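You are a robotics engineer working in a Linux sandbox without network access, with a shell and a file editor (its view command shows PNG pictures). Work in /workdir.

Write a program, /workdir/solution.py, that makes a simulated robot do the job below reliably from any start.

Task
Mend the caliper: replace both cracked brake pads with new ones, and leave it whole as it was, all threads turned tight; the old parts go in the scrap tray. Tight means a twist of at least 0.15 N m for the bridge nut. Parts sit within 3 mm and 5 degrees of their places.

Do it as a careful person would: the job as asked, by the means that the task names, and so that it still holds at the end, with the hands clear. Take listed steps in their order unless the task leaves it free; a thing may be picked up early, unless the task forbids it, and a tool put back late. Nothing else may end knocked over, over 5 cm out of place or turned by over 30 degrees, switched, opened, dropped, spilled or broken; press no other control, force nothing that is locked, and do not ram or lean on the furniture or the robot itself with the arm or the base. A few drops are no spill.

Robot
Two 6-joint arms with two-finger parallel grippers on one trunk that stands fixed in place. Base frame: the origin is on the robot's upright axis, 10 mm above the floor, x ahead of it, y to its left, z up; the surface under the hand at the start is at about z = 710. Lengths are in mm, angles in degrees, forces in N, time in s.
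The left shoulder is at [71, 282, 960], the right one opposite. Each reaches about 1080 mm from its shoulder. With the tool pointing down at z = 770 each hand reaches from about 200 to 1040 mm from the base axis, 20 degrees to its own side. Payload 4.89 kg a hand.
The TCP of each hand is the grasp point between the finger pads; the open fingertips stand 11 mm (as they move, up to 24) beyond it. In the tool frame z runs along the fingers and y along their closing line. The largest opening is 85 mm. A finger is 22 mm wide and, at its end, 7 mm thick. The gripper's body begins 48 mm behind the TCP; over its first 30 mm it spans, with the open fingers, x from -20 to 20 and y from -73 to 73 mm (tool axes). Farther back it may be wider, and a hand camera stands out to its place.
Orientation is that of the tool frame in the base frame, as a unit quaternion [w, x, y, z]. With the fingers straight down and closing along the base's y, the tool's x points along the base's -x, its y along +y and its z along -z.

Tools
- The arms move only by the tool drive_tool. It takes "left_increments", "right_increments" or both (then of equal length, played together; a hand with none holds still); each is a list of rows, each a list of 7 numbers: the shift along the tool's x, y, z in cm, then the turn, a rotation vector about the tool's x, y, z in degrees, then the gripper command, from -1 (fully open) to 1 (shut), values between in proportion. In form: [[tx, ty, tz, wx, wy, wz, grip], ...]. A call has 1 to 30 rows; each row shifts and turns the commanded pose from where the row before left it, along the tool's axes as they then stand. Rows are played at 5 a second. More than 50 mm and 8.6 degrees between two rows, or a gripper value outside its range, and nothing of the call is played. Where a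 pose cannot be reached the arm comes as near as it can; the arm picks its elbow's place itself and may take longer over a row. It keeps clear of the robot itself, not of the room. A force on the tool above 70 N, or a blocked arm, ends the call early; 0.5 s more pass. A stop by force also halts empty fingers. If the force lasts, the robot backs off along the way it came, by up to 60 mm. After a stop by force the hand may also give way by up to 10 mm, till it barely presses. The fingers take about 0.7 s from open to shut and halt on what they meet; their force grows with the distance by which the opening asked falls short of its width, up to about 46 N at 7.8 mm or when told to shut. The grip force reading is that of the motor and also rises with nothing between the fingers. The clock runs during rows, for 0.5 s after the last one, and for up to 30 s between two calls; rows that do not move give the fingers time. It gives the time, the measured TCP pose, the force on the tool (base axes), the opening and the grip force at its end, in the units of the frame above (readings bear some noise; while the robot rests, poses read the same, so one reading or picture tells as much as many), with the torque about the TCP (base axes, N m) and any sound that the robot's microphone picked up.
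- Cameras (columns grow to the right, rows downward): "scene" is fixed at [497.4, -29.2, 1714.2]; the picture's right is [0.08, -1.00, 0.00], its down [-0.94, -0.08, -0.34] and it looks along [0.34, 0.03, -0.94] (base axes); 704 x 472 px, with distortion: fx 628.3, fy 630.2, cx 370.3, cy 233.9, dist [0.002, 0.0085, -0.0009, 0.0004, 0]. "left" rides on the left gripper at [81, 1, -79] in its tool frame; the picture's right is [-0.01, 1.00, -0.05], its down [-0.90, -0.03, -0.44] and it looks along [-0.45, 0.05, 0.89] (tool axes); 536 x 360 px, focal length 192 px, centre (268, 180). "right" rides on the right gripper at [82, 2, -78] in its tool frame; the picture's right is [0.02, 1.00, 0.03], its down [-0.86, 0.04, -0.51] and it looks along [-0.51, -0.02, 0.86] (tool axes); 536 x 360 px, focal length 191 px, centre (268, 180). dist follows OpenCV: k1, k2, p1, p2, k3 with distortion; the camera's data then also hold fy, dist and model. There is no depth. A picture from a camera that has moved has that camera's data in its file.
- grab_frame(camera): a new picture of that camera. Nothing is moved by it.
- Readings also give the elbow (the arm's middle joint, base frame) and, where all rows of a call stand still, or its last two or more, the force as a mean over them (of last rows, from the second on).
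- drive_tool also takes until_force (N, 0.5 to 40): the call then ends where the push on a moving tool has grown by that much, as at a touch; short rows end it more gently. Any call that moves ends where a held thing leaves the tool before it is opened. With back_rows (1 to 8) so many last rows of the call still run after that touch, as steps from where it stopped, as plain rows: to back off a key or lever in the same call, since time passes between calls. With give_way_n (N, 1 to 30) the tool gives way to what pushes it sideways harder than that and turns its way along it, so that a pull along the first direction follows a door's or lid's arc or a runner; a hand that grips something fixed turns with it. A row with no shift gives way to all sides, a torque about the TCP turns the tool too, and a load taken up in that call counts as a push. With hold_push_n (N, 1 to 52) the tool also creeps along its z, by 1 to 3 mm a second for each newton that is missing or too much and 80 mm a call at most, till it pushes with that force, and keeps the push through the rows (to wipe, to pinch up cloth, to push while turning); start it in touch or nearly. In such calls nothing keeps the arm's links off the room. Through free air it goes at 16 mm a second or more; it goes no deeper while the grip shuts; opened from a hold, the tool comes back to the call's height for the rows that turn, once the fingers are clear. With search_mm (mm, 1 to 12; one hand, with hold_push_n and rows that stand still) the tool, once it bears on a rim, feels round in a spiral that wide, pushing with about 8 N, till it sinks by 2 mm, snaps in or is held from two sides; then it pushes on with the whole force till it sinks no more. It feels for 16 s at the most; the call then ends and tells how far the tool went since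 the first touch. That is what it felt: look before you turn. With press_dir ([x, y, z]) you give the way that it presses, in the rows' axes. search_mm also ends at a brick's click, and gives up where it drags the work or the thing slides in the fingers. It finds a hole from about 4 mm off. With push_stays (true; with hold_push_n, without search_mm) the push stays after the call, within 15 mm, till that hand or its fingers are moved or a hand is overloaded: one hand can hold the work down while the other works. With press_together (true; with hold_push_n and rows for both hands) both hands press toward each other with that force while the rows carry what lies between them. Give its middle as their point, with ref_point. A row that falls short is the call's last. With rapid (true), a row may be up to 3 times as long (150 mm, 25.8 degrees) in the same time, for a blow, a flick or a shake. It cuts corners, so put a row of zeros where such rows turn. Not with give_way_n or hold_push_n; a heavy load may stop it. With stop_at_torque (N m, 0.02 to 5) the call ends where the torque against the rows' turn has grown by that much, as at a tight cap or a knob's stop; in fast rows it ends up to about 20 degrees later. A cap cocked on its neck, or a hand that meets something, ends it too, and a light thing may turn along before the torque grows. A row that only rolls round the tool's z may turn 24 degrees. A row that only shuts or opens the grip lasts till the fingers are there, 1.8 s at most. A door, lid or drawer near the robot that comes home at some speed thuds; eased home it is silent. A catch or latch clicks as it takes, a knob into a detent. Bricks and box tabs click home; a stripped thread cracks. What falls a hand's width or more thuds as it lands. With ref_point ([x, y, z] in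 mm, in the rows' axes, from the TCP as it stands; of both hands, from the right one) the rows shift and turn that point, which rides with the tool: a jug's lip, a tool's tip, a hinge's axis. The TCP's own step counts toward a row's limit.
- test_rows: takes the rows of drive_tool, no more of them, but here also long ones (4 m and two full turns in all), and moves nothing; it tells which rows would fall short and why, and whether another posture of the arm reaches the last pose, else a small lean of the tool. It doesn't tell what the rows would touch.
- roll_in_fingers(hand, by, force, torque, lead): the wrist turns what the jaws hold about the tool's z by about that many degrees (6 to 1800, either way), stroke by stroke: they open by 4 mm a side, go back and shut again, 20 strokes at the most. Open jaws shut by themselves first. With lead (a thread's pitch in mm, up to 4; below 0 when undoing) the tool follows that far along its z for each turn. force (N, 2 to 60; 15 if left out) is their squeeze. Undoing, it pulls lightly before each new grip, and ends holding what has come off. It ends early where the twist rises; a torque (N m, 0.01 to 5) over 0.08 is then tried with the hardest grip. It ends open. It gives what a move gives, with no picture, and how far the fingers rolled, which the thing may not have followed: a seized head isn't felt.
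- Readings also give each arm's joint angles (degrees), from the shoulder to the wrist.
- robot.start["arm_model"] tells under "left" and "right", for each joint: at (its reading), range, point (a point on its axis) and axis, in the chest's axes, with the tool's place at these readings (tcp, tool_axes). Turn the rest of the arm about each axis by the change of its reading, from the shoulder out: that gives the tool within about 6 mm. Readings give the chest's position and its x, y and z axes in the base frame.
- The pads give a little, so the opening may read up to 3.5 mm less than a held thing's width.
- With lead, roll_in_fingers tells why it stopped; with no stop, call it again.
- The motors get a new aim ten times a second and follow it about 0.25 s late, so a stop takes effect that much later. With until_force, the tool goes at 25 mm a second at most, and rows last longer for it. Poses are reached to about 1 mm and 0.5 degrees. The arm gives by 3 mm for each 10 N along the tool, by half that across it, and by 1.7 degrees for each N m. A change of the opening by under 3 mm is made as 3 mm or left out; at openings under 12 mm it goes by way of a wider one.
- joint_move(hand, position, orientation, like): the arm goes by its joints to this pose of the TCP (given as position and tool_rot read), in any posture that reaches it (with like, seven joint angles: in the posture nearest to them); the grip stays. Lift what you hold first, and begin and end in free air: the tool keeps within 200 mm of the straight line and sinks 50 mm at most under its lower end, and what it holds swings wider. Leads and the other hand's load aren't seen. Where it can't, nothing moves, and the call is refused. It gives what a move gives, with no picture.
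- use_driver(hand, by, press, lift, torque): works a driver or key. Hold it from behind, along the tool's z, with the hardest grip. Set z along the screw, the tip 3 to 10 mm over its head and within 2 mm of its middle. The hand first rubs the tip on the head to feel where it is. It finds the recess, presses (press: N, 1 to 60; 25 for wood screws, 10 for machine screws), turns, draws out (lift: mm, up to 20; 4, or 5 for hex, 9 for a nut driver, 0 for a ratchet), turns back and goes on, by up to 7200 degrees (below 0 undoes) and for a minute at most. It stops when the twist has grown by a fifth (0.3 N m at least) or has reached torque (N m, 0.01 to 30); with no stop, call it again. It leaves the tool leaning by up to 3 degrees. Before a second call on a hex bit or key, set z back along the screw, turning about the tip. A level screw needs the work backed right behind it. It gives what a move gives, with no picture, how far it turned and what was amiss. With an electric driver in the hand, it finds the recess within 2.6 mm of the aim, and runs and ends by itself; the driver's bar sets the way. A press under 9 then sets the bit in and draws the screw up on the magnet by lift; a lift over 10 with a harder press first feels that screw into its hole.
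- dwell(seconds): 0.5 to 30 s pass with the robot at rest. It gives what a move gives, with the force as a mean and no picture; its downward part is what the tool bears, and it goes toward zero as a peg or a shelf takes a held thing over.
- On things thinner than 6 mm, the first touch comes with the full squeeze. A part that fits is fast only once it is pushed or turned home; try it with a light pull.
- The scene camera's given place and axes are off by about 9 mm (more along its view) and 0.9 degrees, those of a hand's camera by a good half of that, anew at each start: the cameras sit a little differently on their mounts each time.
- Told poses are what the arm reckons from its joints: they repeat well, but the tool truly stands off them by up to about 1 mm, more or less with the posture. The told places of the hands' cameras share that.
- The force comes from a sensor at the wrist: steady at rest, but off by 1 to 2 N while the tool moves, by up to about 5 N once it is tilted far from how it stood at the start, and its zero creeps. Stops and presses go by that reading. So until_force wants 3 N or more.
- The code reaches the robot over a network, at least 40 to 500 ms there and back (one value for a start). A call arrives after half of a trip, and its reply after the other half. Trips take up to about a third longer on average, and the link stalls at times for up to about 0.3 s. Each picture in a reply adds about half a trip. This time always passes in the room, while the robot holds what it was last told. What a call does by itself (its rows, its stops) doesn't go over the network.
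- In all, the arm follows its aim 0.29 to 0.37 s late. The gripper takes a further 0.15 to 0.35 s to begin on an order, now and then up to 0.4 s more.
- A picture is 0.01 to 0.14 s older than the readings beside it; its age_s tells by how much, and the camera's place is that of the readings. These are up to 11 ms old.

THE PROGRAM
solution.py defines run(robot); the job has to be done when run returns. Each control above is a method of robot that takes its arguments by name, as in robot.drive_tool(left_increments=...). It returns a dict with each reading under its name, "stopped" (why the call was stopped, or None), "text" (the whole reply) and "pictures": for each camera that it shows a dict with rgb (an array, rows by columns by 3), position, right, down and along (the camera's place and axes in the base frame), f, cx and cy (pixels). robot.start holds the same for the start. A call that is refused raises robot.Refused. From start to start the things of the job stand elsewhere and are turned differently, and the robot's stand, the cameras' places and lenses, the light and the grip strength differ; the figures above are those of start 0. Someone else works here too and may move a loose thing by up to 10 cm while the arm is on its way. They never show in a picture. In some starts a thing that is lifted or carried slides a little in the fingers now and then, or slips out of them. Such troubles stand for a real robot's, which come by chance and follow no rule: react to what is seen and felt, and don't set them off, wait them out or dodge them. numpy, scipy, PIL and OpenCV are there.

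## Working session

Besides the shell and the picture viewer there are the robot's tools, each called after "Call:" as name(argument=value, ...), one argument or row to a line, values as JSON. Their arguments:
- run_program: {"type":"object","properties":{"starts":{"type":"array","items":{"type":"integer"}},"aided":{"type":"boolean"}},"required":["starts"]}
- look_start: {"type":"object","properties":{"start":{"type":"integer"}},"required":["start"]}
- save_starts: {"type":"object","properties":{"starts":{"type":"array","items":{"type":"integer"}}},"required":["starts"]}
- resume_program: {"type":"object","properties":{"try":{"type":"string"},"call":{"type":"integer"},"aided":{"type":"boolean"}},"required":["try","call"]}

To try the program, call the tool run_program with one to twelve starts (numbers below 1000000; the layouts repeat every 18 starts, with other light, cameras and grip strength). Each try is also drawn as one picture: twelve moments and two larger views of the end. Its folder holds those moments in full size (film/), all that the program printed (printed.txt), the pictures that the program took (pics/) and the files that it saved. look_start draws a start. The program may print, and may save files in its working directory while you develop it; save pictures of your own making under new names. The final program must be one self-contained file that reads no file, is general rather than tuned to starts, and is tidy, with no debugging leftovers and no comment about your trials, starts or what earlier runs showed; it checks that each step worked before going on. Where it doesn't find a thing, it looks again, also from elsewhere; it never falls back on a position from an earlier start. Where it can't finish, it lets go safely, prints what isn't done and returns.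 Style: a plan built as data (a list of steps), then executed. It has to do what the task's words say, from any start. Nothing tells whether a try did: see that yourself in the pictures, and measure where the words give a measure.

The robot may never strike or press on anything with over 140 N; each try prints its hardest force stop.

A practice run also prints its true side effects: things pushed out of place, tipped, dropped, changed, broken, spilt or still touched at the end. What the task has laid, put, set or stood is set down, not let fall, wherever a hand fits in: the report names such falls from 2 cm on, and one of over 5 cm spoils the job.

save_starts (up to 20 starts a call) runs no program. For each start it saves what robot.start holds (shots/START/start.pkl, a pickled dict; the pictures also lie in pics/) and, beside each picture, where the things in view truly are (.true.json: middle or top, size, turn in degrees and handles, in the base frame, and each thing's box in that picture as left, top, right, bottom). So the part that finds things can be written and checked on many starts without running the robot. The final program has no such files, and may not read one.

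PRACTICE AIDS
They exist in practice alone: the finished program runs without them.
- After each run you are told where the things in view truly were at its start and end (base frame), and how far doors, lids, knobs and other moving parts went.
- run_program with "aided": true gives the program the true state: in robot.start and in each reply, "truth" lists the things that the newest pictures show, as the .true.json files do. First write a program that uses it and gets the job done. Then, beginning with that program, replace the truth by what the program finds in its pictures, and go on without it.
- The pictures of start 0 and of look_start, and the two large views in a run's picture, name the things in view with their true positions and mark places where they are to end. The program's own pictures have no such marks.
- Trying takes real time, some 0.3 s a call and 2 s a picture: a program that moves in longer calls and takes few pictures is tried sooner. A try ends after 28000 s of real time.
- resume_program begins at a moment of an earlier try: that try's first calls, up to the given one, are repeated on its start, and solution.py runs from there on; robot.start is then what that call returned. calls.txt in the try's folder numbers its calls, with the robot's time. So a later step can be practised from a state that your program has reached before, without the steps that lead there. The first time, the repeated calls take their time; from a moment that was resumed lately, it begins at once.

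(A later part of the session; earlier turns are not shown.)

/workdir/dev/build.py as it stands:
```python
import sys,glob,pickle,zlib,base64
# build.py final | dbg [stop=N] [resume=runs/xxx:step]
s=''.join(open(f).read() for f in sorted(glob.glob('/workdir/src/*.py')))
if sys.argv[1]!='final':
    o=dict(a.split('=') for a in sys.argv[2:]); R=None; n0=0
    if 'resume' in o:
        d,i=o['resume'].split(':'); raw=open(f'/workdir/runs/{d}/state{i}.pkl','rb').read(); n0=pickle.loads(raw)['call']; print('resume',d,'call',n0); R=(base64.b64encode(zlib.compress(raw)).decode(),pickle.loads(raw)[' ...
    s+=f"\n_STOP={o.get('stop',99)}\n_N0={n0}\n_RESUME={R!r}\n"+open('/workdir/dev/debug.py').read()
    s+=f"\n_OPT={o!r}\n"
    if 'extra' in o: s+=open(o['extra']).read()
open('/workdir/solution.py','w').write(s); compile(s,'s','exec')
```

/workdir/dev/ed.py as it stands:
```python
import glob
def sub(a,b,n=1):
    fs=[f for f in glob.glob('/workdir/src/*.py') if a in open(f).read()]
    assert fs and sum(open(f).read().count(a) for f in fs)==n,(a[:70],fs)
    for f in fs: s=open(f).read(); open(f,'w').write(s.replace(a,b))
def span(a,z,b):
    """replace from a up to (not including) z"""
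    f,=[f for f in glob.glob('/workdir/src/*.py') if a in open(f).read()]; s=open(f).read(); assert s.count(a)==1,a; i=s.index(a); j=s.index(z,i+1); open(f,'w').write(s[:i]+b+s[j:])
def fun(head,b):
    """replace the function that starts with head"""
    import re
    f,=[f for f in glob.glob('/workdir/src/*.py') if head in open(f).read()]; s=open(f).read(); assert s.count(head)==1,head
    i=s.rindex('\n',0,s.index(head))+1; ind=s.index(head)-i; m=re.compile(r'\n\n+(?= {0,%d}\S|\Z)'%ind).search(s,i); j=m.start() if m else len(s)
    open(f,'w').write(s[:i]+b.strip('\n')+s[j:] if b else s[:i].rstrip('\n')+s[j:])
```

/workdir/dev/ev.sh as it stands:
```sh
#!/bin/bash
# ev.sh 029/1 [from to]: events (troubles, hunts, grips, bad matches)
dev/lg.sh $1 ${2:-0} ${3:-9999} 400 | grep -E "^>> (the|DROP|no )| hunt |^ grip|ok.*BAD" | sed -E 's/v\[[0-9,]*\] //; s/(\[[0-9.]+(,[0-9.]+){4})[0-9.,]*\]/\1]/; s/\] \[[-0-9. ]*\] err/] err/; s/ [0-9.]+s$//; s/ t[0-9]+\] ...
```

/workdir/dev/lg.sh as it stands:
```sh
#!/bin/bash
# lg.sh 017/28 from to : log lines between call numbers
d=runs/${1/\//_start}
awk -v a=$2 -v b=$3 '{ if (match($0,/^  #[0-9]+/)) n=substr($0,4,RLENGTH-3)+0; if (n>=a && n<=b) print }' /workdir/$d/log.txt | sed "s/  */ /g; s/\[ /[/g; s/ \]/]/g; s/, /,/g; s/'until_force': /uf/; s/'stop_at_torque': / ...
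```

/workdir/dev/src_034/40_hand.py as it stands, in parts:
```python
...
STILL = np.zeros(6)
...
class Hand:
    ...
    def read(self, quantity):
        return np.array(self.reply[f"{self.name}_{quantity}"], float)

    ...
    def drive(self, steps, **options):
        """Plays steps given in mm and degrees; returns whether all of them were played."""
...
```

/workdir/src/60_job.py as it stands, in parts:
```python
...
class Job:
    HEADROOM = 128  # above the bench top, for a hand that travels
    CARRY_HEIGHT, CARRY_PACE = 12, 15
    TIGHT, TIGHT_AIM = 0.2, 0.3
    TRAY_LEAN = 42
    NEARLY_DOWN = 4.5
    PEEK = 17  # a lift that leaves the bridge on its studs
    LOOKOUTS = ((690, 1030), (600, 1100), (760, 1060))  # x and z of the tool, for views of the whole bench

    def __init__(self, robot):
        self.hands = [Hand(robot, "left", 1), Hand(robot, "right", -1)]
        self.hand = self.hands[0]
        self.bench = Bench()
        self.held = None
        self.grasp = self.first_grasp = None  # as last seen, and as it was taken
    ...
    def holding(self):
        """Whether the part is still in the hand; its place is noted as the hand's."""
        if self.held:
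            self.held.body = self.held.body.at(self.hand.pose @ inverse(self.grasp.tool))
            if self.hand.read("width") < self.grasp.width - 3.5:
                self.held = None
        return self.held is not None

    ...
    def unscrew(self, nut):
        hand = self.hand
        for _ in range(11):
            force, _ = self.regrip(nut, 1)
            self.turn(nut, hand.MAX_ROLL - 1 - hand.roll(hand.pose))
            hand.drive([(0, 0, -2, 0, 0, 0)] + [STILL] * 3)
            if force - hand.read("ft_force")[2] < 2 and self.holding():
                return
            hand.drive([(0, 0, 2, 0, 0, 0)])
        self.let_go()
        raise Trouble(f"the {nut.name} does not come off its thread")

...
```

Call:
run_program(
  starts=[100],
  aided=true,
)

```text
start 100: the program ran to its end; ended at 355 s after 150 calls; force stops 0; side effects: none; picture: runs/035_start100/film.png
truly, at the start (base frame, mm): new brake pad middle [707.0, 383.0, 767.0], turned -54.0 degrees; new brake pad middle [644.0, 469.0, 767.0], turned -54.0 degrees; pad spring middle [784.0, 177.0, 798.0], turned -97.0 degrees; caliper bridge middle [784.0, 177.0, 807.0], turned -97.0 degrees; bridge nut middle [791.0, 241.0, 810.0], turned -97.0 degrees; bridge nut middle [776.0, 113.0, 810.0], turned -97.0 degrees; cracked brake pad middle [803.0, 175.0, 778.0], turned -97.0 degrees; cracked brake pad middle [764.0, 180.0, 778.0], turned 83.0 degrees; scrap tray top [799.0, -186.0, 730.0], turned -95.0 degrees; pad rack middle [676.0, 426.0, 737.0], turned -54.0 degrees; socket wrench middle [826.0, -5.0, 787.0], turned -66.0 degrees; scrap tray middle [799.0, -186.0, 744.0], turned -95.0 degrees; wrench stand middle [826.0, -5.0, 738.0], turned -66.0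 degrees; brake caliper middle [784.0, 177.0, 772.0], turned -97.0 degrees
truly, at the end (base frame, mm): new brake pad middle [707.0, 383.0, 767.0], turned -54.0 degrees; new brake pad middle [644.0, 469.0, 767.0], turned -54.0 degrees; pad spring middle [784.0, 177.0, 798.0], turned -97.0 degrees; caliper bridge middle [784.0, 177.0, 807.0], turned -97.0 degrees; bridge nut middle [641.0, 260.0, 731.0], turned 23.0 degrees; bridge nut middle [701.0, 20.0, 731.0], turned 23.0 degrees; cracked brake pad middle [803.0, 175.0, 778.0], turned -97.0 degrees; cracked brake pad middle [765.0, 180.0, 778.0], turned 83.0 degrees; scrap tray top [799.0, -186.0, 730.0], turned -95.0 degrees; socket wrench middle [826.0, -5.0, 787.0], turned -66.0 degrees; wrench stand middle [826.0, -5.0, 738.0], turned -66.0 degrees; brake caliper middle [784.0, 177.0, 772.0], turned -97.0 degrees; scrap tray middle [799.0, -186.0, 744.0], turned -95.0 degrees; pad rack middle [676.0, 426.0, 737.0], turned -54.0 degrees; leaflet middle [984.0, 328.0, 852.0], turned -85.0 degrees
15#150 The caliper is mended.
```

```bash
cd /workdir && dev/lg.sh 035/100 98 142 110 | cut -c1-110; sed -n 96,150p runs/034_start100/calls.txt | cut -c1-150 | head -60
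```

```text
 #98 t234 l n4 d[0.4 0.2 10.3] wz-1 g20 p [776.3,112.9,853.0] F [0.4,-0.2,-0.1] Mz 0.01 w 20.0 0.1 
 #99 t238 l n11 d[0 0 22] g20 {uf5} p [776.4,113.0,831.7] F [0.2,-0.3,0.0] Mz 0.02 w 20.0 0.1 
 #100 t240 l n3 g0 p [776.3,113.0,831.6] F [0.1,-0.5,0.3] Mz 0.0 w 12.5 73.4 
 #101 t242 l n3 g20 p [776.3,112.9,831.6] F [0.0,-0.4,0.2] Mz 0.01 w 20.5 0.0 
 #102 t244 l n9 d[0 0 -3.4] wz120 g20 p [776.3,112.8,835.0] F [0.0,-0.6,-0.7] Mz 0.01 w 20.5 0.1 
 #103 t246 l n3 g0 p [775.9,113.1,834.9] F [-3.1,1.4,0.1] Mz 0.0 w 12.5 73.4 
 #104 t250 l n12 d[0 0 -0.9] wz-275 g0 p [776.3,112.7,835.8] F [-2.4,-2.4,-1.1] Mz 0.0 w 12.5 73.8 
 #105 t251 l n4 d[0 0 -2] g0 p [776.2,112.6,835.8] F [-0.2,-0.9,-4.3] Mz 0.03 w 12.5 73.6 
 #106 t252 l n1 d[0 0 2] g0 p [776.3,112.6,835.8] F [-3.1,-1.9,-2.0] Mz 0.02 w 12.5 73.4 
 #107 t254 l n3 g20 p [776.7,112.7,836.1] F [-0.1,0.3,-0.4] Mz 0.0 w 20.0 0.1 
 #108 t258 l n16 d[0 0 1.1] wz300 g20 p [776.4,112.8,835.1] F [0.5,0.1,0.1] Mz 0.01 w 20.0 0.1 
 #109 t261 l n3 g0 p [776.1,113.1,835.1] F [-0.5,1.9,0.6] Mz 0.0 w 12.5 73.3 
 #110 t264 l n13 d[0 0 -1] wz-300 g0 p [776.0,112.7,835.8] F [-2.0,-1.7,-2.6] Mz -0.01 w 12.5 73.3 
 #111 t266 l n4 d[0 0 -2] g0 p [775.9,112.6,835.8] F [-0.3,-0.5,-6.2] Mz 0.02 w 12.5 73.8 
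 #112 t267 l n1 d[0 0 2] g0 p [775.9,112.6,835.8] F [0.0,0.3,-4.1] Mz 0.02 w 12.5 73.9 
 #113 t269 l n3 g20 p [775.9,112.6,835.9] F [0.4,-0.2,-0.2] Mz 0.0 w 20.0 0.1 
 #114 t273 l n16 d[0 0 0.9] wz300 g20 p [776.0,112.8,835.4] F [0.6,-0.3,-0.6] Mz 0.02 w 20.0 0.2 
 #115 t275 l n3 g0 p [775.8,113.2,835.4] F [-0.4,1.4,0.0] Mz 0.01 w 12.5 73.5 
 #116 t278 l n13 d[0 0 -1] wz-300 g0 p [775.9,112.7,836.3] F [-1.9,-1.6,-0.5] Mz 0.0 w 12.5 73.9 
 #117 t280 l n4 d[0 0 -2] g0 p [776.1,112.7,836.5] F [0.4,-0.4,-6.4] Mz 0.02 w 12.5 73.6 
 #118 t281 l n1 d[0 0 2] g0 p [776.1,112.7,836.5] F [-0.3,0.4,-2.2] Mz 0.02 w 12.5 74.1 
 #119 t283 l n3 g20 p [776.1,112.7,836.5] F [0.9,-0.1,-0.7] Mz 0.0 w 20.0 0.0 
 #120 t287 l n16 d[0 0 1.5] wz300 g20 p [776.3,112.9,835.2] F [0.6,0.1,-0.4] Mz 0.01 w 20.0 0.0 
 #121 t289 l n3 g0 p [776.1,113.1,835.3] F [0.0,1.6,-0.4] Mz 0.01 w 12.5 73.7 
 #122 t293 l n13 d[0 0 -1] wz-300 g0 p [776.1,112.6,836.4] F [-1.9,-1.5,-0.7] Mz 0.0 w 12.5 73.6 
 #123 t294 l n4 d[0 0 -2] g0 p [776.1,112.6,836.5] F [0.8,-0.4,-6.1] Mz 0.03 w 12.5 73.3 
 #124 t296 l n1 d[0 0 2] g0 p [776.1,112.6,836.5] F [0.0,0.5,-1.8] Mz 0.03 w 12.5 73.7 
 #125 t298 l n3 g20 p [776.1,112.6,836.5] F [0.7,0.1,-1.2] Mz 0.01 w 20.0 0.0 
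 #126 t302 l n16 d[0 0 1.2] wz300 g20 p [776.4,112.9,835.3] F [0.0,-0.1,-0.5] Mz 0.01 w 20.0 0.0 
 #127 t303 l n3 g0 p [776.3,113.1,835.3] F [-0.9,1.4,-0.6] Mz 0.02 w 12.5 73.8 
 #128 t307 l n13 d[0 0 -1] wz-300 g0 p [776.4,112.7,836.4] F [-2.9,-1.1,0.0] Mz 0.0 w 12.5 73.3 
 #129 t309 l n4 d[0 0 -2] g0 p [776.4,112.7,836.5] F [-0.2,-0.1,-5.8] Mz 0.02 w 12.5 73.8 
 #130 t310 l n1 d[0 0 2] g0 p [776.4,112.7,836.5] F [-1.0,0.7,-1.0] Mz 0.02 w 12.5 73.8 
 #131 t312 l n3 g20 p [776.4,112.9,836.5] F [0.1,-0.3,0.3] Mz 0.01 w 20.0 0.0 
 #132 t316 l n16 d[0 0 0.2] wz300 g20 p [776.5,113.0,836.5] F [0.5,-0.9,-0.3] Mz 0.01 w 20.0 0.0 
 #133 t318 l n3 g0 p [776.4,113.2,836.5] F [0.4,0.4,-0.3] Mz 0.0 w 12.5 73.4 
 #134 t321 l n13 d[0 0 -1] wz-300 g0 p [776.5,112.7,837.2] F [0.2,-0.9,-0.8] Mz 0.0 w 12.5 73.1 
 #135 t323 l n4 d[0 0 -2] g0 p [776.5,112.7,837.3] F [0.6,-0.6,-5.9] Mz 0.0 w 12.5 73.4 
 #136 t324 l n1 d[0 0 2] g0 p [776.5,112.7,837.2] F [0.6,-0.3,-3.4] Mz 0.0 w 12.5 73.4 
 #137 t326 l n3 g20 p [776.1,113.2,837.6] F [0.9,-0.4,-0.3] Mz 0.0 w 20.0 0.1 
 #138 t330 l n16 d[0 0 0.3] wz300 g20 p [776.3,113.1,837.7] F [0.5,0.1,0.3] Mz 0.0 w 20.0 0.1 
 #139 t332 l n3 g0 p [776.3,113.1,837.7] F [0.4,0.3,0.4] Mz 0.02 w 12.5 73.5 
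 #140 t336 l n13 d[0 0 -1] wz-300 g0 p [776.5,112.7,839.1] F [0.8,-0.3,0.0] Mz 0.02 w 12.5 73.7 
 #141 t337 l n4 d[0 0 -2] g0 p [776.5,112.7,841.0] F [0.4,-0.1,-0.7] Mz 0.02 w 12.5 74.5 
 #142 t339 l n3 d[0 0 -11.2] g0 {uf30} p [776.4,112.9,851.6] F [1.0,0.1,-0.8] Mz 0.0 w 12.5 73.8 
96 232.1 s drive_tool
97 232.4 s grab_frame
98 234.3 s drive_tool
99 237.3 s drive_tool
100 239.4 s drive_tool
101 241.3 s drive_tool
102 244.0 s drive_tool
103 246.1 s drive_tool
104 249.4 s drive_tool
105 251.1 s drive_tool
106 253.0 s drive_tool
107 254.1 s drive_tool
108 255.9 s drive_tool
109 257.2 s drive_tool
110 259.9 s drive_tool
111 261.8 s drive_tool
112 263.7 s drive_tool
113 265.2 s drive_tool
114 273.1 s drive_tool
115 276.4 s drive_tool
116 276.7 s grab_frame
117 281.9 s drive_tool
118 282.3 s grab_frame
119 287.7 s drive_tool
120 288.0 s grab_frame
121 302.8 s drive_tool
122 303.1 s grab_frame
123 306.2 s drive_tool
124 306.5 s grab_frame
125 308.7 s drive_tool
126 311.8 s drive_tool
127 313.9 s drive_tool
128 315.9 s drive_tool
129 317.9 s drive_tool
130 319.8 s drive_tool
131 323.3 s drive_tool
132 325.1 s drive_tool
133 326.2 s drive_tool
134 328.5 s drive_tool
135 332.6 s drive_tool
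136 334.7 s drive_tool
137 338.2 s drive_tool
138 340.1 s drive_tool
139 341.2 s drive_tool
140 343.6 s drive_tool
141 347.6 s drive_tool
142 349.8 s drive_tool
143 353.2 s drive_tool
144 354.9 s drive_tool
145 356.0 s drive_tool
146 357.9 s drive_tool
147 362.0 s drive_tool
148 364.1 s drive_tool
149 367.6 s drive_tool
150 369.3 s drive_tool
```

```bash
cd /workdir && cat > dev/t3.py <<'E'
import sys; sys.path.insert(0,'/workdir/dev')
from ed import *
sub('''            hand.drive([(0, 0, -2, 0, 0, 0)] + [STILL] * 3)
            if force - hand.read("ft_force")[2] < 2 and self.holding():
                return
            hand.drive([(0, 0, 2, 0, 0, 0)])
''','''            hand.drive([(0, 0, -self.TUG, 0, 0, 0)] + [STILL] * 3)
            if force - hand.read("ft_force")[2] < 2.5 and self.holding():
                return
            hand.drive([(0, 0, self.TUG, 0, 0, 0)])
''')
sub('''    PEEK = 17  #''','''    TUG = 3  # a lift that tells whether a nut is off its thread
    PEEK = 17  #''')
E
python dev/t3.py; python dev/build.py dbg extra=dev/drop.py p=0.2 from=1; grep -l "left the tool\|slipped" runs/*/printed.txt | sed 's/runs.//;s/.printed.txt//' | tr '\n' ' '; grep -h "left the tool" runs/0[23]*/log.txt | grep "#[0-9]* t[0-9]* [lr] n" | cut -c1-150 | head -20
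```

```text
022_start3 022_start6 027_start3 027_start6 030_start46 030_start47 030_start53 033_start51 034_start109 034_start111   #82 t181 l n29 d[-72.1 109.5  84. ] wz155 g0  p [597.9, 281.4, 868.3] F [0.2, -0.3, 0.6] Mz 0.01 w 0.0 53.2 stopped in row 17 (left hand): the held 
  #171 t360 l n14 d[  42.6 -131.9   76.3] wz0 g0  p [556.5, 176.9, 875.9] F [0.4, -0.3, 1.4] Mz -0.01 w 0.0 54.0 stopped in row 9 (left hand): the hel
  #82 t185 l n30 d[125.6  -4.4  -3.1] wz201 g0  p [588.4, 124.3, 877.9] F [-0.3, 1.3, -0.3] Mz 0.01 w 0.0 41.7 stopped in row 20 (left hand): the held
  #167 t362 l n19 d[  9.7 151.9  84.4] wz0 g0  p [713.9, 133.2, 856.3] F [0.0, 0.5, 0.4] Mz 0.0 w 0.0 53.0 stopped in row 6 (left hand): the held thin
  #200 t440 r n16 d[ -0.   0. -61.] wz0 g0 {'until_force': 30} p [646.5, 189.3, 843.1] F [-0.1, 0.1, -0.7] Mz 0.01 w 0.0 47.0 stopped in row 7 (right 
  #284 t609 l n19 d[  75.3  142.3 -100.6] wz0 g34  p [582.9, 70.0, 801.5] F [-0.4, 0.6, 0.0] Mz -0.01 w 34.4 0.1 stopped in row 6 (left hand): the hel
  #385 t819 l n15 d[ -4.7  -0.1 -57.1] wz0 g0 {'until_force': 30} p [757.4, 175.4, 901.7] F [-0.5, 0.7, 1.0] Mz 0.0 w 0.0 72.6 stopped in row 15 (left
  #160 t372 r n28 d[62.7 33.5 86.2] wz168 g0  p [780.1, -138.8, 763.6] F [-0.3, 0.0, 0.4] Mz 0.02 w 0.0 57.1 stopped in row 28 (right hand): the held 
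  #276 t633 l n6 d[ -0.   -0.1 -23.5] wz0 g0 {'until_force': 30} p [844.8, 317.5, 830.9] F [0.1, 1.0, -0.5] Mz -0.03 w 0.0 54.3 stopped in row 6 (left
  #387 t990 l n7 d[ -0.    0.3 -25.3] wz0 g0 {'until_force': 30} p [717.0, 485.3, 832.4] F [0.7, -0.1, -0.5] Mz -0.01 w 0.0 39.5 stopped in row 7 (lef
  #451 t1150 l n18 d[  34.8  144.2 -102.2] wz0 g0  p [684.0, 59.8, 825.4] F [0.2, 0.2, -0.9] Mz -0.02 w 0.0 39.5 stopped in row 8 (left hand): the hel
  #219 t465 l n17 d[ -0.    0.  -67.6] wz0 g0 {'until_force': 30} p [872.2, 192.3, 847.6] F [0.5, 0.4, -0.3] Mz 0.0 w 0.0 29.6 stopped in row 9 (left 
  #343 t740 l n15 d[ -32.5 -101.9  -99.1] wz-0 g0  p [829.6, 256.9, 850.2] F [0.1, 0.3, -0.2] Mz 0.02 w 0.0 27.8 stopped in row 12 (left hand): the he
```

Call:
run_program(
  starts=[112,113,114,115,116,117,118,119,120,121,122,123],
  aided=true,
)

```text
start 112: the program ran to its end; ended at 1320 s after 508 calls; force stops 0; side effects: none; picture: runs/036_start112/film.png
truly, at the start (base frame, mm): new brake pad middle [772.0, 291.0, 761.0], turned -114.0 degrees; new brake pad middle [815.0, 386.0, 761.0], turned -114.0 degrees; pad spring middle [767.0, 74.0, 791.0], turned -76.0 degrees; caliper bridge middle [767.0, 74.0, 800.0], turned -76.0 degrees; bridge nut middle [751.0, 136.0, 804.0], turned -76.0 degrees; bridge nut middle [782.0, 12.0, 804.0], turned -76.0 degrees; cracked brake pad middle [785.0, 79.0, 772.0], turned -76.0 degrees; cracked brake pad middle [748.0, 70.0, 772.0], turned 104.0 degrees; scrap tray top [720.0, -258.0, 724.0], turned -88.0 degrees; scrap tray middle [720.0, -258.0, 738.0], turned -88.0 degrees; brake caliper middle [767.0, 74.0, 766.0], turned -76.0 degrees; socket wrench middle [899.0, 65.0, 780.0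], turned -113.0 degrees
truly, at the end (base frame, mm): new brake pad middle [784.0, 78.0, 772.0], turned -76.0 degrees; new brake pad middle [749.0, 69.0, 772.0], turned 104.0 degrees; pad spring middle [766.0, 74.0, 791.0], turned -76.0 degrees; caliper bridge middle [766.0, 74.0, 800.0], turned -76.0 degrees; bridge nut middle [751.0, 136.0, 804.0], turned 59.0 degrees; bridge nut middle [782.0, 12.0, 804.0], turned 65.0 degrees; cracked brake pad middle [723.0, -314.0, 732.0], turned -177.0 degrees; cracked brake pad middle [718.0, -204.0, 732.0], turned 3.0 degrees; scrap tray top [720.0, -258.0, 724.0], turned -88.0 degrees
6#253 DROP far old pad 4/31
13#435 DROP right nut 4/14
15#508 The caliper is mended.

start 113: the program ran to its end; ended at 1064 s after 467 calls; force stops 0; side effects: none; picture: runs/036_start113/film.png
truly, at the start (base frame, mm): new brake pad middle [762.0, 94.0, 757.0], turned -122.0 degrees; new brake pad middle [820.0, 186.0, 757.0], turned -122.0 degrees; pad spring middle [814.0, -173.0, 788.0], turned -97.0 degrees; caliper bridge middle [814.0, -173.0, 798.0], turned -97.0 degrees; bridge nut middle [822.0, -108.0, 801.0], turned -97.0 degrees; bridge nut middle [807.0, -238.0, 801.0], turned -97.0 degrees; cracked brake pad middle [834.0, -175.0, 768.0], turned -97.0 degrees; cracked brake pad middle [795.0, -170.0, 768.0], turned 83.0 degrees; scrap tray top [700.0, -485.0, 719.0], turned -86.0 degrees; scrap tray middle [700.0, -485.0, 732.0], turned -86.0 degrees; pad rack middle [791.0, 140.0, 727.0], turned -122.0 degrees; brake caliper middle [814.0, -173.0, 762.0], turned -97.0 degrees; socket wrench middle [957.0, -215.0, 777.0], turned -67.0 degrees
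truly, at the end (base frame, mm): new brake pad middle [833.0, -175.0, 768.0], turned -97.0 degrees; new brake pad middle [795.0, -171.0, 768.0], turned 83.0 degrees; pad spring middle [815.0, -172.0, 788.0], turned -97.0 degrees; caliper bridge middle [814.0, -173.0, 798.0], turned -97.0 degrees; bridge nut middle [822.0, -108.0, 801.0], turned -53.0 degrees; bridge nut middle [807.0, -238.0, 801.0], turned 65.0 degrees; cracked brake pad middle [706.0, -542.0, 727.0], turned -176.0 degrees; cracked brake pad middle [695.0, -429.0, 727.0], turned 3.0 degrees; scrap tray top [700.0, -485.0, 719.0], turned -86.0 degrees; scrap tray middle [700.0, -485.0, 732.0], turned -86.0 degrees
4#191 DROP spring 16/29
13#393 DROP right nut 3/18
15#467 The caliper is mended.

start 114: the program ran to its end; ended at 2315 s after 888 calls; force stops 0; side effects: none; picture: runs/036_start114/film.png
truly, at the start (base frame, mm): new brake pad middle [551.0, 383.0, 763.0], turned -110.0 degrees; new brake pad middle [587.0, 484.0, 763.0], turned -110.0 degrees; pad spring middle [671.0, 197.0, 795.0], turned -71.0 degrees; caliper bridge middle [671.0, 197.0, 804.0], turned -71.0 degrees; bridge nut middle [650.0, 259.0, 807.0], turned -71.0 degrees; bridge nut middle [691.0, 135.0, 807.0], turned -71.0 degrees; cracked brake pad middle [689.0, 203.0, 775.0], turned -71.0 degrees; cracked brake pad middle [652.0, 191.0, 775.0], turned 109.0 degrees; scrap tray top [666.0, -142.0, 726.0], turned -80.0 degrees; scrap tray middle [666.0, -142.0, 740.0], turned -80.0 degrees; pad rack middle [569.0, 433.0, 733.0], turned -110.0 degrees; socket wrench middle [811.0, -64.0, 783.0], turned -111.0 degrees; brake caliper middle [671.0, 197.0, 769.0], turned -71.0 degrees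; wrench stand middle [811.0, -64.0, 734.0], turned -111.0 degrees
truly, at the end (base frame, mm): new brake pad middle [507.0, 594.0, 730.0], turned 67.0 degrees; pad spring middle [560.0, 81.0, 728.0], turned -72.0 degrees; caliper bridge middle [780.0, 321.0, 735.0], turned -71.0 degrees; bridge nut middle [690.0, 327.0, 727.0], turned 84.0 degrees; bridge nut middle [680.0, 21.0, 727.0], turned 48.0 degrees; cracked brake pad middle [676.0, -192.0, 734.0], turned -170.0 degrees; cracked brake pad middle [660.0, -102.0, 734.0], turned -170.0 degrees; scrap tray top [665.0, -137.0, 726.0], turned -80.0 degrees; pad rack middle [568.0, 433.0, 733.0], turned -110.0 degrees
8#284 DROP near new pad 7/24
8#382 the near new pad cannot be gripped as it has to be
8#484 the near new pad cannot be gripped as it has to be
8#582 the near new pad cannot be gripped as it has to be
8#684 the near new pad cannot be gripped as it has to be
8#782 the near new pad cannot be gripped as it has to be
8#884 the near new pad cannot be gripped as it has to be
8#888 Not done: fit the near new pad

start 115: the program ran to its end; ended at 2506 s after 603 calls; force stops 0; side effects: caliper pad0 on the floor; picture: runs/036_start115/film.png
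truly, at the start (base frame, mm): new brake pad middle [680.0, 312.0, 768.0], turned 100.0 degrees; new brake pad middle [662.0, 419.0, 768.0], turned 100.0 degrees; pad spring middle [831.0, 147.0, 800.0], turned -90.0 degrees; caliper bridge middle [831.0, 147.0, 809.0], turned -90.0 degrees; bridge nut middle [831.0, 213.0, 812.0], turned -90.0 degrees; bridge nut middle [831.0, 81.0, 812.0], turned -90.0 degrees; cracked brake pad middle [851.0, 147.0, 779.0], turned -90.0 degrees; cracked brake pad middle [812.0, 147.0, 779.0], turned 90.0 degrees; scrap tray top [763.0, -173.0, 730.0], turned -92.0 degrees; pad rack middle [670.0, 367.0, 738.0], turned -80.0 degrees; scrap tray middle [763.0, -173.0, 743.0], turned -92.0 degrees; socket wrench middle [905.0, -62.0, 788.0], turned -117.0 degrees
truly, at the end (base frame, mm): new brake pad middle [621.0, 322.0, 14.0], turned 26.0 degrees; new brake pad middle [852.0, 147.0, 779.0], turned -90.0 degrees; pad spring middle [880.0, 400.0, 732.0], turned 90.0 degrees; caliper bridge middle [699.0, 109.0, 740.0], turned -119.0 degrees; bridge nut middle [801.0, 320.0, 731.0], turned -30.0 degrees; bridge nut middle [785.0, -14.0, 731.0], turned -22.0 degrees; cracked brake pad middle [760.0, -228.0, 738.0], turned 178.0 degrees; cracked brake pad middle [763.0, -147.0, 738.0], turned 178.0 degrees; scrap tray top [763.0, -173.0, 730.0], turned -92.0 degrees; pad rack middle [671.0, 367.0, 738.0], turned -80.0 degrees
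2#155 DROP right nut 20/23
6#234 the far old pad slipped from the fingers
6#255 DROP far old pad 4/30
8#318 DROP near new pad 14/19
8#364 the near new pad is not found
8#411 the near new pad is not found
8#458 the near new pad is not found
8#505 the near new pad is not found
8#552 the near new pad is not found
8#599 the near new pad is not found
8#603 Not done: fit the near new pad

start 116: the program ran to its end; ended at 1031 s after 320 calls; force stops 0; side effects: none; picture: runs/036_start116/film.png
truly, at the start (base frame, mm): new brake pad middle [600.0, 275.0, 756.0], turned -81.0 degrees; new brake pad middle [583.0, 384.0, 756.0], turned -81.0 degrees; pad spring middle [689.0, 38.0, 789.0], turned -111.0 degrees; caliper bridge middle [689.0, 38.0, 798.0], turned -111.0 degrees; bridge nut middle [712.0, 101.0, 802.0], turned -111.0 degrees; bridge nut middle [665.0, -25.0, 802.0], turned -111.0 degrees; cracked brake pad middle [707.0, 31.0, 768.0], turned -111.0 degrees; cracked brake pad middle [670.0, 45.0, 768.0], turned 69.0 degrees; scrap tray top [638.0, -267.0, 718.0], turned -75.0 degrees; pad rack middle [592.0, 330.0, 726.0], turned -81.0 degrees; scrap tray middle [638.0, -267.0, 731.0], turned -75.0 degrees; socket wrench middle [839.0, -43.0, 777.0], turned -72.0 degrees; brake caliper middle [689.0, 38.0, 762.0], turned -111.0 degrees
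truly, at the end (base frame, mm): new brake pad middle [599.0, 280.0, 756.0], turned -81.0 degrees; new brake pad middle [582.0, 389.0, 756.0], turned -81.0 degrees; pad spring middle [689.0, 38.0, 789.0], turned -111.0 degrees; caliper bridge middle [689.0, 38.0, 798.0], turned -111.0 degrees; bridge nut middle [603.0, 194.0, 720.0], turned 136.0 degrees; bridge nut middle [665.0, -25.0, 802.0], turned -110.0 degrees; cracked brake pad middle [708.0, 31.0, 768.0], turned -111.0 degrees; cracked brake pad middle [670.0, 45.0, 768.0], turned 69.0 degrees; scrap tray top [638.0, -267.0, 718.0], turned -75.0 degrees; pad rack middle [591.0, 334.0, 726.0], turned -81.0 degrees; scrap tray middle [638.0, -267.0, 731.0], turned -75.0 degrees
1#96 DROP left nut 7/25
1#124 the fingers meet something beside the left nut
1#141 the fingers meet something beside the left nut
1#170 the fingers meet something beside the left nut
1#209 the fingers meet something beside the left nut
1#262 the left nut is not seen from close by
1#316 the left nut is not seen from close by
1#320 Not done: take off the left nu

start 117: the program ran to its end; ended at 1124 s after 462 calls; force stops 0; side effects: none; picture: runs/036_start117/film.png
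truly, at the start (base frame, mm): new brake pad middle [768.0, 381.0, 756.0], turned -106.0 degrees; new brake pad middle [798.0, 487.0, 756.0], turned -106.0 degrees; pad spring middle [800.0, 70.0, 788.0], turned -82.0 degrees; caliper bridge middle [800.0, 70.0, 798.0], turned -82.0 degrees; bridge nut middle [791.0, 136.0, 801.0], turned -82.0 degrees; bridge nut middle [809.0, 3.0, 801.0], turned -82.0 degrees; cracked brake pad middle [819.0, 72.0, 767.0], turned -82.0 degrees; cracked brake pad middle [780.0, 67.0, 767.0], turned 98.0 degrees; scrap tray top [768.0, -273.0, 717.0], turned -78.0 degrees; pad rack middle [783.0, 434.0, 725.0], turned -106.0 degrees; socket wrench middle [894.0, -134.0, 776.0], turned -68.0 degrees; scrap tray middle [768.0, -273.0, 731.0], turned -78.0 degrees; brake caliper middle [800.0, 70.0, 762.0], turned -82.0 degrees
truly, at the end (base frame, mm): new brake pad middle [819.0, 72.0, 767.0], turned -83.0 degrees; new brake pad middle [779.0, 67.0, 767.0], turned 98.0 degrees; pad spring middle [799.0, 69.0, 788.0], turned -82.0 degrees; caliper bridge middle [799.0, 70.0, 798.0], turned -83.0 degrees; bridge nut middle [790.0, 136.0, 801.0], turned -34.0 degrees; bridge nut middle [808.0, 3.0, 801.0], turned -97.0 degrees; cracked brake pad middle [761.0, -230.0, 734.0], turned 155.0 degrees; cracked brake pad middle [747.0, -293.0, 726.0], turned -147.0 degrees; scrap tray top [769.0, -266.0, 717.0], turned -78.0 degrees; pad rack middle [783.0, 434.0, 725.0], turned -106.0 degrees
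6#249 DROP far old pad 19/30
15#462 The caliper is mended.

start 118: the program ran to its end; ended at 1178 s after 499 calls; force stops 0; side effects: none; picture: runs/036_start118/film.png
truly, at the start (base frame, mm): new brake pad middle [707.0, 383.0, 767.0], turned -54.0 degrees; new brake pad middle [644.0, 469.0, 767.0], turned -54.0 degrees; pad spring middle [784.0, 177.0, 798.0], turned -97.0 degrees; caliper bridge middle [784.0, 177.0, 807.0], turned -97.0 degrees; bridge nut middle [791.0, 241.0, 810.0], turned -97.0 degrees; bridge nut middle [776.0, 113.0, 810.0], turned -97.0 degrees; cracked brake pad middle [803.0, 175.0, 778.0], turned -97.0 degrees; cracked brake pad middle [764.0, 180.0, 778.0], turned 83.0 degrees; scrap tray top [799.0, -186.0, 730.0], turned -95.0 degrees; socket wrench middle [826.0, -5.0, 787.0], turned -66.0 degrees; scrap tray middle [799.0, -186.0, 744.0], turned -95.0 degrees; wrench stand middle [826.0, -5.0, 738.0], turned -66.0 degrees; pad rack middle [676.0, 426.0, 737.0], turned -54.0 degrees; brake caliper middle [784.0, 177.0, 772.0], turned -97.0 degrees
truly, at the end (base frame, mm): new brake pad middle [765.0, 180.0, 778.0], turned 83.0 degrees; new brake pad middle [803.0, 175.0, 778.0], turned -97.0 degrees; pad spring middle [783.0, 177.0, 798.0], turned -97.0 degrees; caliper bridge middle [783.0, 177.0, 807.0], turned -97.0 degrees; bridge nut middle [792.0, 241.0, 810.0], turned -58.0 degrees; bridge nut middle [776.0, 113.0, 810.0], turned -61.0 degrees; cracked brake pad middle [802.0, -132.0, 738.0], turned -4.0 degrees; cracked brake pad middle [795.0, -240.0, 738.0], turned 174.0 degrees; scrap tray top [799.0, -186.0, 730.0], turned -95.0 degrees; pad rack middle [676.0, 426.0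, 737.0], turned -54.0 degrees
4#178 DROP spring 8/27
5#214 DROP near old pad 10/33
6#259 the far old pad slipped from the fingers
15#499 The caliper is mended.

start 119: the program ran to its end; ended at 1328 s after 509 calls; force stops 0; side effects: none; picture: runs/036_start119/film.png
truly, at the start (base frame, mm): new brake pad middle [841.0, 312.0, 766.0], turned -33.0 degrees; new brake pad middle [753.0, 370.0, 766.0], turned -33.0 degrees; pad spring middle [801.0, 23.0, 797.0], turned -79.0 degrees; caliper bridge middle [801.0, 23.0, 806.0], turned -79.0 degrees; bridge nut middle [788.0, 86.0, 809.0], turned -79.0 degrees; bridge nut middle [814.0, -39.0, 809.0], turned -79.0 degrees; cracked brake pad middle [820.0, 27.0, 777.0], turned -79.0 degrees; cracked brake pad middle [782.0, 20.0, 777.0], turned 101.0 degrees; scrap tray top [757.0, -306.0, 729.0], turned -104.0 degrees; pad rack middle [797.0, 341.0, 737.0], turned -33.0 degrees; scrap tray middle [757.0, -306.0, 743.0], turned -104.0 degrees; brake caliper middle [801.0, 23.0, 772.0], turned -79.0 degrees; socket wrench middle [893.0, -168.0, 786.0], turned -53.0 degrees
truly, at the end (base frame, mm): new brake pad middle [783.0, 20.0, 777.0], turned 101.0 degrees; new brake pad middle [819.0, 26.0, 777.0], turned -79.0 degrees; pad spring middle [801.0, 22.0, 797.0], turned -79.0 degrees; caliper bridge middle [801.0, 24.0, 806.0], turned -79.0 degrees; bridge nut middle [789.0, 86.0, 809.0], turned -7.0 degrees; bridge nut middle [814.0, -39.0, 809.0], turned -2.0 degrees; cracked brake pad middle [750.0, -332.0, 737.0], turned -12.0 degrees; cracked brake pad middle [771.0, -248.0, 737.0], turned -14.0 degrees; scrap tray top [757.0, -306.0, 729.0], turned -104.0 degrees
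6#243 DROP far old pad 2/31
10#343 DROP bridge 6/15
15#509 The caliper is mended.

start 120: the program ran to its end; ended at 972 s after 437 calls; force stops 0; side effects: none; picture: runs/036_start120/film.png
truly, at the start (base frame, mm): new brake pad middle [635.0, 253.0, 754.0], turned 95.0 degrees; new brake pad middle [624.0, 366.0, 754.0], turned 95.0 degrees; pad spring middle [773.0, -12.0, 787.0], turned -81.0 degrees; caliper bridge middle [773.0, -12.0, 797.0], turned -81.0 degrees; bridge nut middle [763.0, 56.0, 800.0], turned -81.0 degrees; bridge nut middle [783.0, -80.0, 800.0], turned -81.0 degrees; cracked brake pad middle [793.0, -9.0, 766.0], turned -81.0 degrees; cracked brake pad middle [753.0, -15.0, 766.0], turned 99.0 degrees; scrap tray top [685.0, -351.0, 714.0], turned -83.0 degrees; scrap tray middle [685.0, -351.0, 728.0], turned -83.0 degrees; socket wrench middle [868.0, -289.0, 775.0], turned -124.0 degrees; pad rack middle [629.0, 309.0, 722.0], turned -85.0 degrees; wrench stand middle [868.0, -289.0, 723.0], turned -124.0 degrees; brake caliper middle [773.0, -12.0, 760.0], turned -81.0 degrees
truly, at the end (base frame, mm): new brake pad middle [754.0, -14.0, 766.0], turned 99.0 degrees; new brake pad middle [793.0, -10.0, 766.0], turned -81.0 degrees; pad spring middle [773.0, -12.0, 787.0], turned -81.0 degrees; caliper bridge middle [773.0, -11.0, 796.0], turned -81.0 degrees; bridge nut middle [763.0, 56.0, 800.0], turned -109.0 degrees; bridge nut middle [784.0, -80.0, 800.0], turned -173.0 degrees; cracked brake pad middle [693.0, -405.0, 723.0], turned -174.0 degrees; cracked brake pad middle [683.0, -318.0, 723.0], turned -174.0 degrees; scrap tray top [685.0, -350.0, 714.0], turned -83.0 degrees;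 scrap tray middle [685.0, -350.0, 728.0], turned -83.0 degrees; pad rack middle [629.0, 309.0, 722.0], turned -85.0 degrees
3#167 DROP bridge 14/17
15#437 The caliper is mended.

start 121: the program ran to its end; ended at 1005 s after 366 calls; force stops 0; side effects: pad scrap was pushed out of place; picture: runs/036_start121/film.png
truly, at the start (base frame, mm): new brake pad middle [643.0, 454.0, 755.0], turned 119.0 degrees; new brake pad middle [588.0, 552.0, 755.0], turned 119.0 degrees; pad spring middle [714.0, 147.0, 788.0], turned -81.0 degrees; caliper bridge middle [714.0, 147.0, 798.0], turned -81.0 degrees; bridge nut middle [703.0, 214.0, 801.0], turned -81.0 degrees; bridge nut middle [725.0, 79.0, 801.0], turned -81.0 degrees; cracked brake pad middle [734.0, 150.0, 767.0], turned -81.0 degrees; cracked brake pad middle [694.0, 143.0, 767.0], turned 99.0 degrees; scrap tray top [710.0, -171.0, 716.0], turned -79.0 degrees; pad rack middle [615.0, 502.0, 724.0], turned -61.0 degrees; scrap tray middle [710.0, -171.0, 731.0], turned -79.0 degrees; brake caliper middle [714.0, 147.0, 761.0], turned -81.0 degrees
truly, at the end (base frame, mm): 
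2#141 DROP right nut 3/29
5#212 DROP near old pad 10/24
5#240 the tray was not seen where it had been
5#249 the near old pad does not go down into its place
7#303 DROP far new pad 8/35
7#312 the far new pad is out of reach
7#322 the far new pad is out of reach
7#332 the far new pad is out of reach
7#342 the far new pad is out of reach
7#352 the far new pad is out of reach
7#362 the far new pad is out of reach
7#366 Not done: fit the far new pad;

start 122: the program ran to its end; ended at 1226 s after 511 calls; force stops 0; side effects: none; picture: runs/036_start122/film.png
truly, at the start (base frame, mm): new brake pad middle [767.0, 377.0, 760.0], turned 102.0 degrees; new brake pad middle [745.0, 482.0, 760.0], turned 102.0 degrees; pad spring middle [695.0, 160.0, 792.0], turned -96.0 degrees; caliper bridge middle [695.0, 160.0, 801.0], turned -96.0 degrees; bridge nut middle [702.0, 224.0, 804.0], turned -96.0 degrees; bridge nut middle [688.0, 95.0, 804.0], turned -96.0 degrees; cracked brake pad middle [715.0, 158.0, 771.0], turned -96.0 degrees; cracked brake pad middle [676.0, 162.0, 771.0], turned 84.0 degrees; scrap tray top [668.0, -170.0, 723.0], turned -88.0 degrees; scrap tray middle [668.0, -170.0, 736.0], turned -88.0 degrees; socket wrench middle [896.0, -82.0, 780.0], turned -31.0 degrees; brake caliper middle [695.0, 160.0, 766.0], turned -96.0 degrees; wrench stand middle [896.0, -82.0, 731.0], turned -31.0 degrees; pad rack middle [755.0, 431.0, 730.0], turned -78.0 degrees
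truly, at the end (base frame, mm): new brake pad middle [676.0, 162.0, 771.0], turned 83.0 degrees; new brake pad middle [715.0, 157.0, 771.0], turned -96.0 degrees; pad spring middle [695.0, 160.0, 792.0], turned -96.0 degrees; caliper bridge middle [695.0, 159.0, 801.0], turned -96.0 degrees; bridge nut middle [702.0, 224.0, 804.0], turned -107.0 degrees; bridge nut middle [688.0, 95.0, 804.0], turned 11.0 degrees; cracked brake pad middle [669.0, -226.0, 731.0], turned -179.0 degrees; cracked brake pad middle [670.0, -133.0, 731.0], turned -178.0 degrees; scrap tray top [668.0, -170.0, 723.0], turned -88.0 degrees; pad rack middle [755.0, 430.0, 730.0], turned -78.0 degrees
2#159 DROP right nut 15/24
6#241 DROP far old pad 7/31
8#306 SLIP
8#332 the near new pad does not sit in its place
15#511 The caliper is mended.

start 123: the program ran to its end; ended at 1113 s after 484 calls; force stops 0; side effects: none; picture: runs/036_start123/film.png
truly, at the start (base frame, mm): new brake pad middle [678.0, 467.0, 759.0], turned -88.0 degrees; new brake pad middle [675.0, 572.0, 759.0], turned -88.0 degrees; pad spring middle [848.0, 187.0, 790.0], turned -77.0 degrees; caliper bridge middle [848.0, 187.0, 799.0], turned -77.0 degrees; bridge nut middle [834.0, 249.0, 802.0], turned -77.0 degrees; bridge nut middle [862.0, 125.0, 802.0], turned -77.0 degrees; cracked brake pad middle [866.0, 191.0, 770.0], turned -77.0 degrees; cracked brake pad middle [829.0, 183.0, 770.0], turned 103.0 degrees; scrap tray top [816.0, -104.0, 723.0], turned -69.0 degrees; pad rack middle [676.0, 520.0, 730.0], turned -88.0 degrees; brake caliper middle [848.0, 187.0, 765.0], turned -77.0 degrees; scrap tray middle [816.0, -104.0, 738.0], turned -69.0 degrees
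truly, at the end (base frame, mm): new brake pad middle [867.0, 192.0, 770.0], turned -77.0 degrees; new brake pad middle [829.0, 182.0, 770.0], turned 103.0 degrees; pad spring middle [847.0, 187.0, 790.0], turned -77.0 degrees; caliper bridge middle [847.0, 187.0, 799.0], turned -78.0 degrees; bridge nut middle [834.0, 249.0, 802.0], turned -133.0 degrees; bridge nut middle [862.0, 125.0, 802.0], turned -79.0 degrees; cracked brake pad middle [834.0, -149.0, 734.0], turned -159.0 degrees; cracked brake pad middle [811.0, -87.0, 731.0], turned -160.0 degrees; scrap tray top [814.0, -99.0, 723.0], turned -69.0 degrees; pad rack middle [676.0, 520.0, 730.0], turned -88.0 degrees
2#143 DROP right nut 19/29
3#163 DROP bridge 1/16
7#268 DROP far new pad 14/28
15#484 The caliper is mended.
```

```bash
cd /workdir; dev/ev.sh 036/114 280 385; echo; dev/ev.sh 036/115 315 335;echo; dev/ev.sh 036/116 95 215; echo; dev/ev.sh 036/121 210 315
```

```text
>> DROP near new pad 7/24 [#284]
 m59 hunt near new pad ok [0.21,0.86] err [-0.3 -0.8 -0.1] yaw -0.5 tilt 90.0/90 None
 grip left w77 c4 lean 0 effort 55 roll 90->90
 m67 hunt near new pad ok [0.07,0.83] err [0.6 -0.4 -0.9] yaw 0.1 tilt 90.0/90 None
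 grip left w77 c4 lean 0 effort 6 roll 90->90
 m74 hunt near new pad ok [0.15,0.75] err [0.6 -0.8 0.6] yaw 0.2 tilt 90.0/90 None
 grip left w77 c4 lean 0 effort 5 roll 90->90
 m81 hunt near new pad ok [0.09,0.81] err [1 -1.3 -0.5] yaw -0.3 tilt 90.0/90 None
 grip left w77 c4 lean 0 effort 6 roll 90->90
 m88 hunt near new pad ok [0.08,0.82] err [1.4 -0.5 -0.7] yaw -0.5 tilt 90.0/90 None
>> the near new pad cannot be gripped as it has to be [#382]

>> DROP near new pad 14/19 [#318]
 m71 hunt near new pad NO [0.51,0.57] err [-49.1 10.6 65.1] yaw -179.3 tilt 0.0/0 BAD None
 m73 hunt near new pad NO [0.54,0.55] err [-49.1 10.6 65.1] yaw -179.3 tilt 0.0/0 BAD None
 m75 hunt near new pad NO [0.45,0.63] err [-49.1 10.6 65.1] yaw -179.3 tilt 0.0/0 BAD None

>> DROP left nut 7/25 [#96]
 m10 hunt left nut ok [0.17,0.8] err [-0.3 0.6 0.1] yaw -28.6 tilt 90.0/90 None
 grip left w15 c11 lean 0 effort 11 roll 90->38
 m16 hunt left nut ok [0.12,0.78] err [0.1 0.7 0.1] yaw -28.9 tilt 90.0/90 None
 grip left w15 c4 lean 15 effort 81 roll 90->38
>> the fingers meet something beside the left nut [#124]
 m23 hunt left nut ok [0.13,0.77] err [-0.2 0.7 0.1] yaw -26.5 tilt 90.0/90 None
 grip left w15 c4 lean 0 effort 14 roll 90->38
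>> the fingers meet something beside the left nut [#141]
 m31 hunt left nut ok [0.12,0.78] err [-0.1 0.6 0.1] yaw -30.0 tilt 90.0/90 None
 grip left w15 c11 lean 0 effort 10 roll 90->38
 m37 hunt left nut ok [0.12,0.78] err [-0.1 0.6 0.1] yaw -28.3 tilt 90.0/90 None
 grip left w15 c11 lean 0 effort 35 roll 90->38
>> the fingers meet something beside the left nut [#170]
 m44 hunt left nut ok [0.13,0.77] err [-0.1 0.7 0.1] yaw -24.8 tilt 90.0/90 None
 grip left w15 c11 lean 0 effort 68 roll 90->38
 m50 hunt left nut ok [0.11,0.79] err [-0.2 0.6 0.1] yaw -29.5 tilt 90.0/90 None
 grip left w15 c11 lean 0 effort 53 roll 90->38
 m56 hunt left nut ok [0.12,0.78] err [-0.2 0.6 0.1] yaw -25.5 tilt 90.0/90 None
 grip left w15 c11 lean 0 effort 67 roll 90->38
>> the fingers meet something beside the left nut [#209]

>> DROP near old pad 10/24 [#212]
 m44 hunt tray NO [0.52]
 m44 hunt near old pad NO [0.41,0.6] [0 0 0 0 0 -0] None
 m49 hunt tray NO [0.52]
 m49 hunt near old pad ok [0.17,0.86] [-2.2 -129 -57.5 25.5 -70.3 -87.8] None
 grip left w50 c8 lean 17 effort 16 roll 73->90
>> the tray was not seen where it had been [#240]
>> the near old pad does not go down into its place [#249]
 m69 hunt near old pad ok [0.02,0.98] [0.1 7 0.7 48 2.6 1.2] tray
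>> DROP far new pad 8/35 [#303]
 m86 hunt rack NO [0.32]
 m86 hunt far new pad ok [0.16,0.83] [42.3 75.3 -90.4 -85.5 -33.3 33.3] None
>> the far new pad is out of reach [#312]
```

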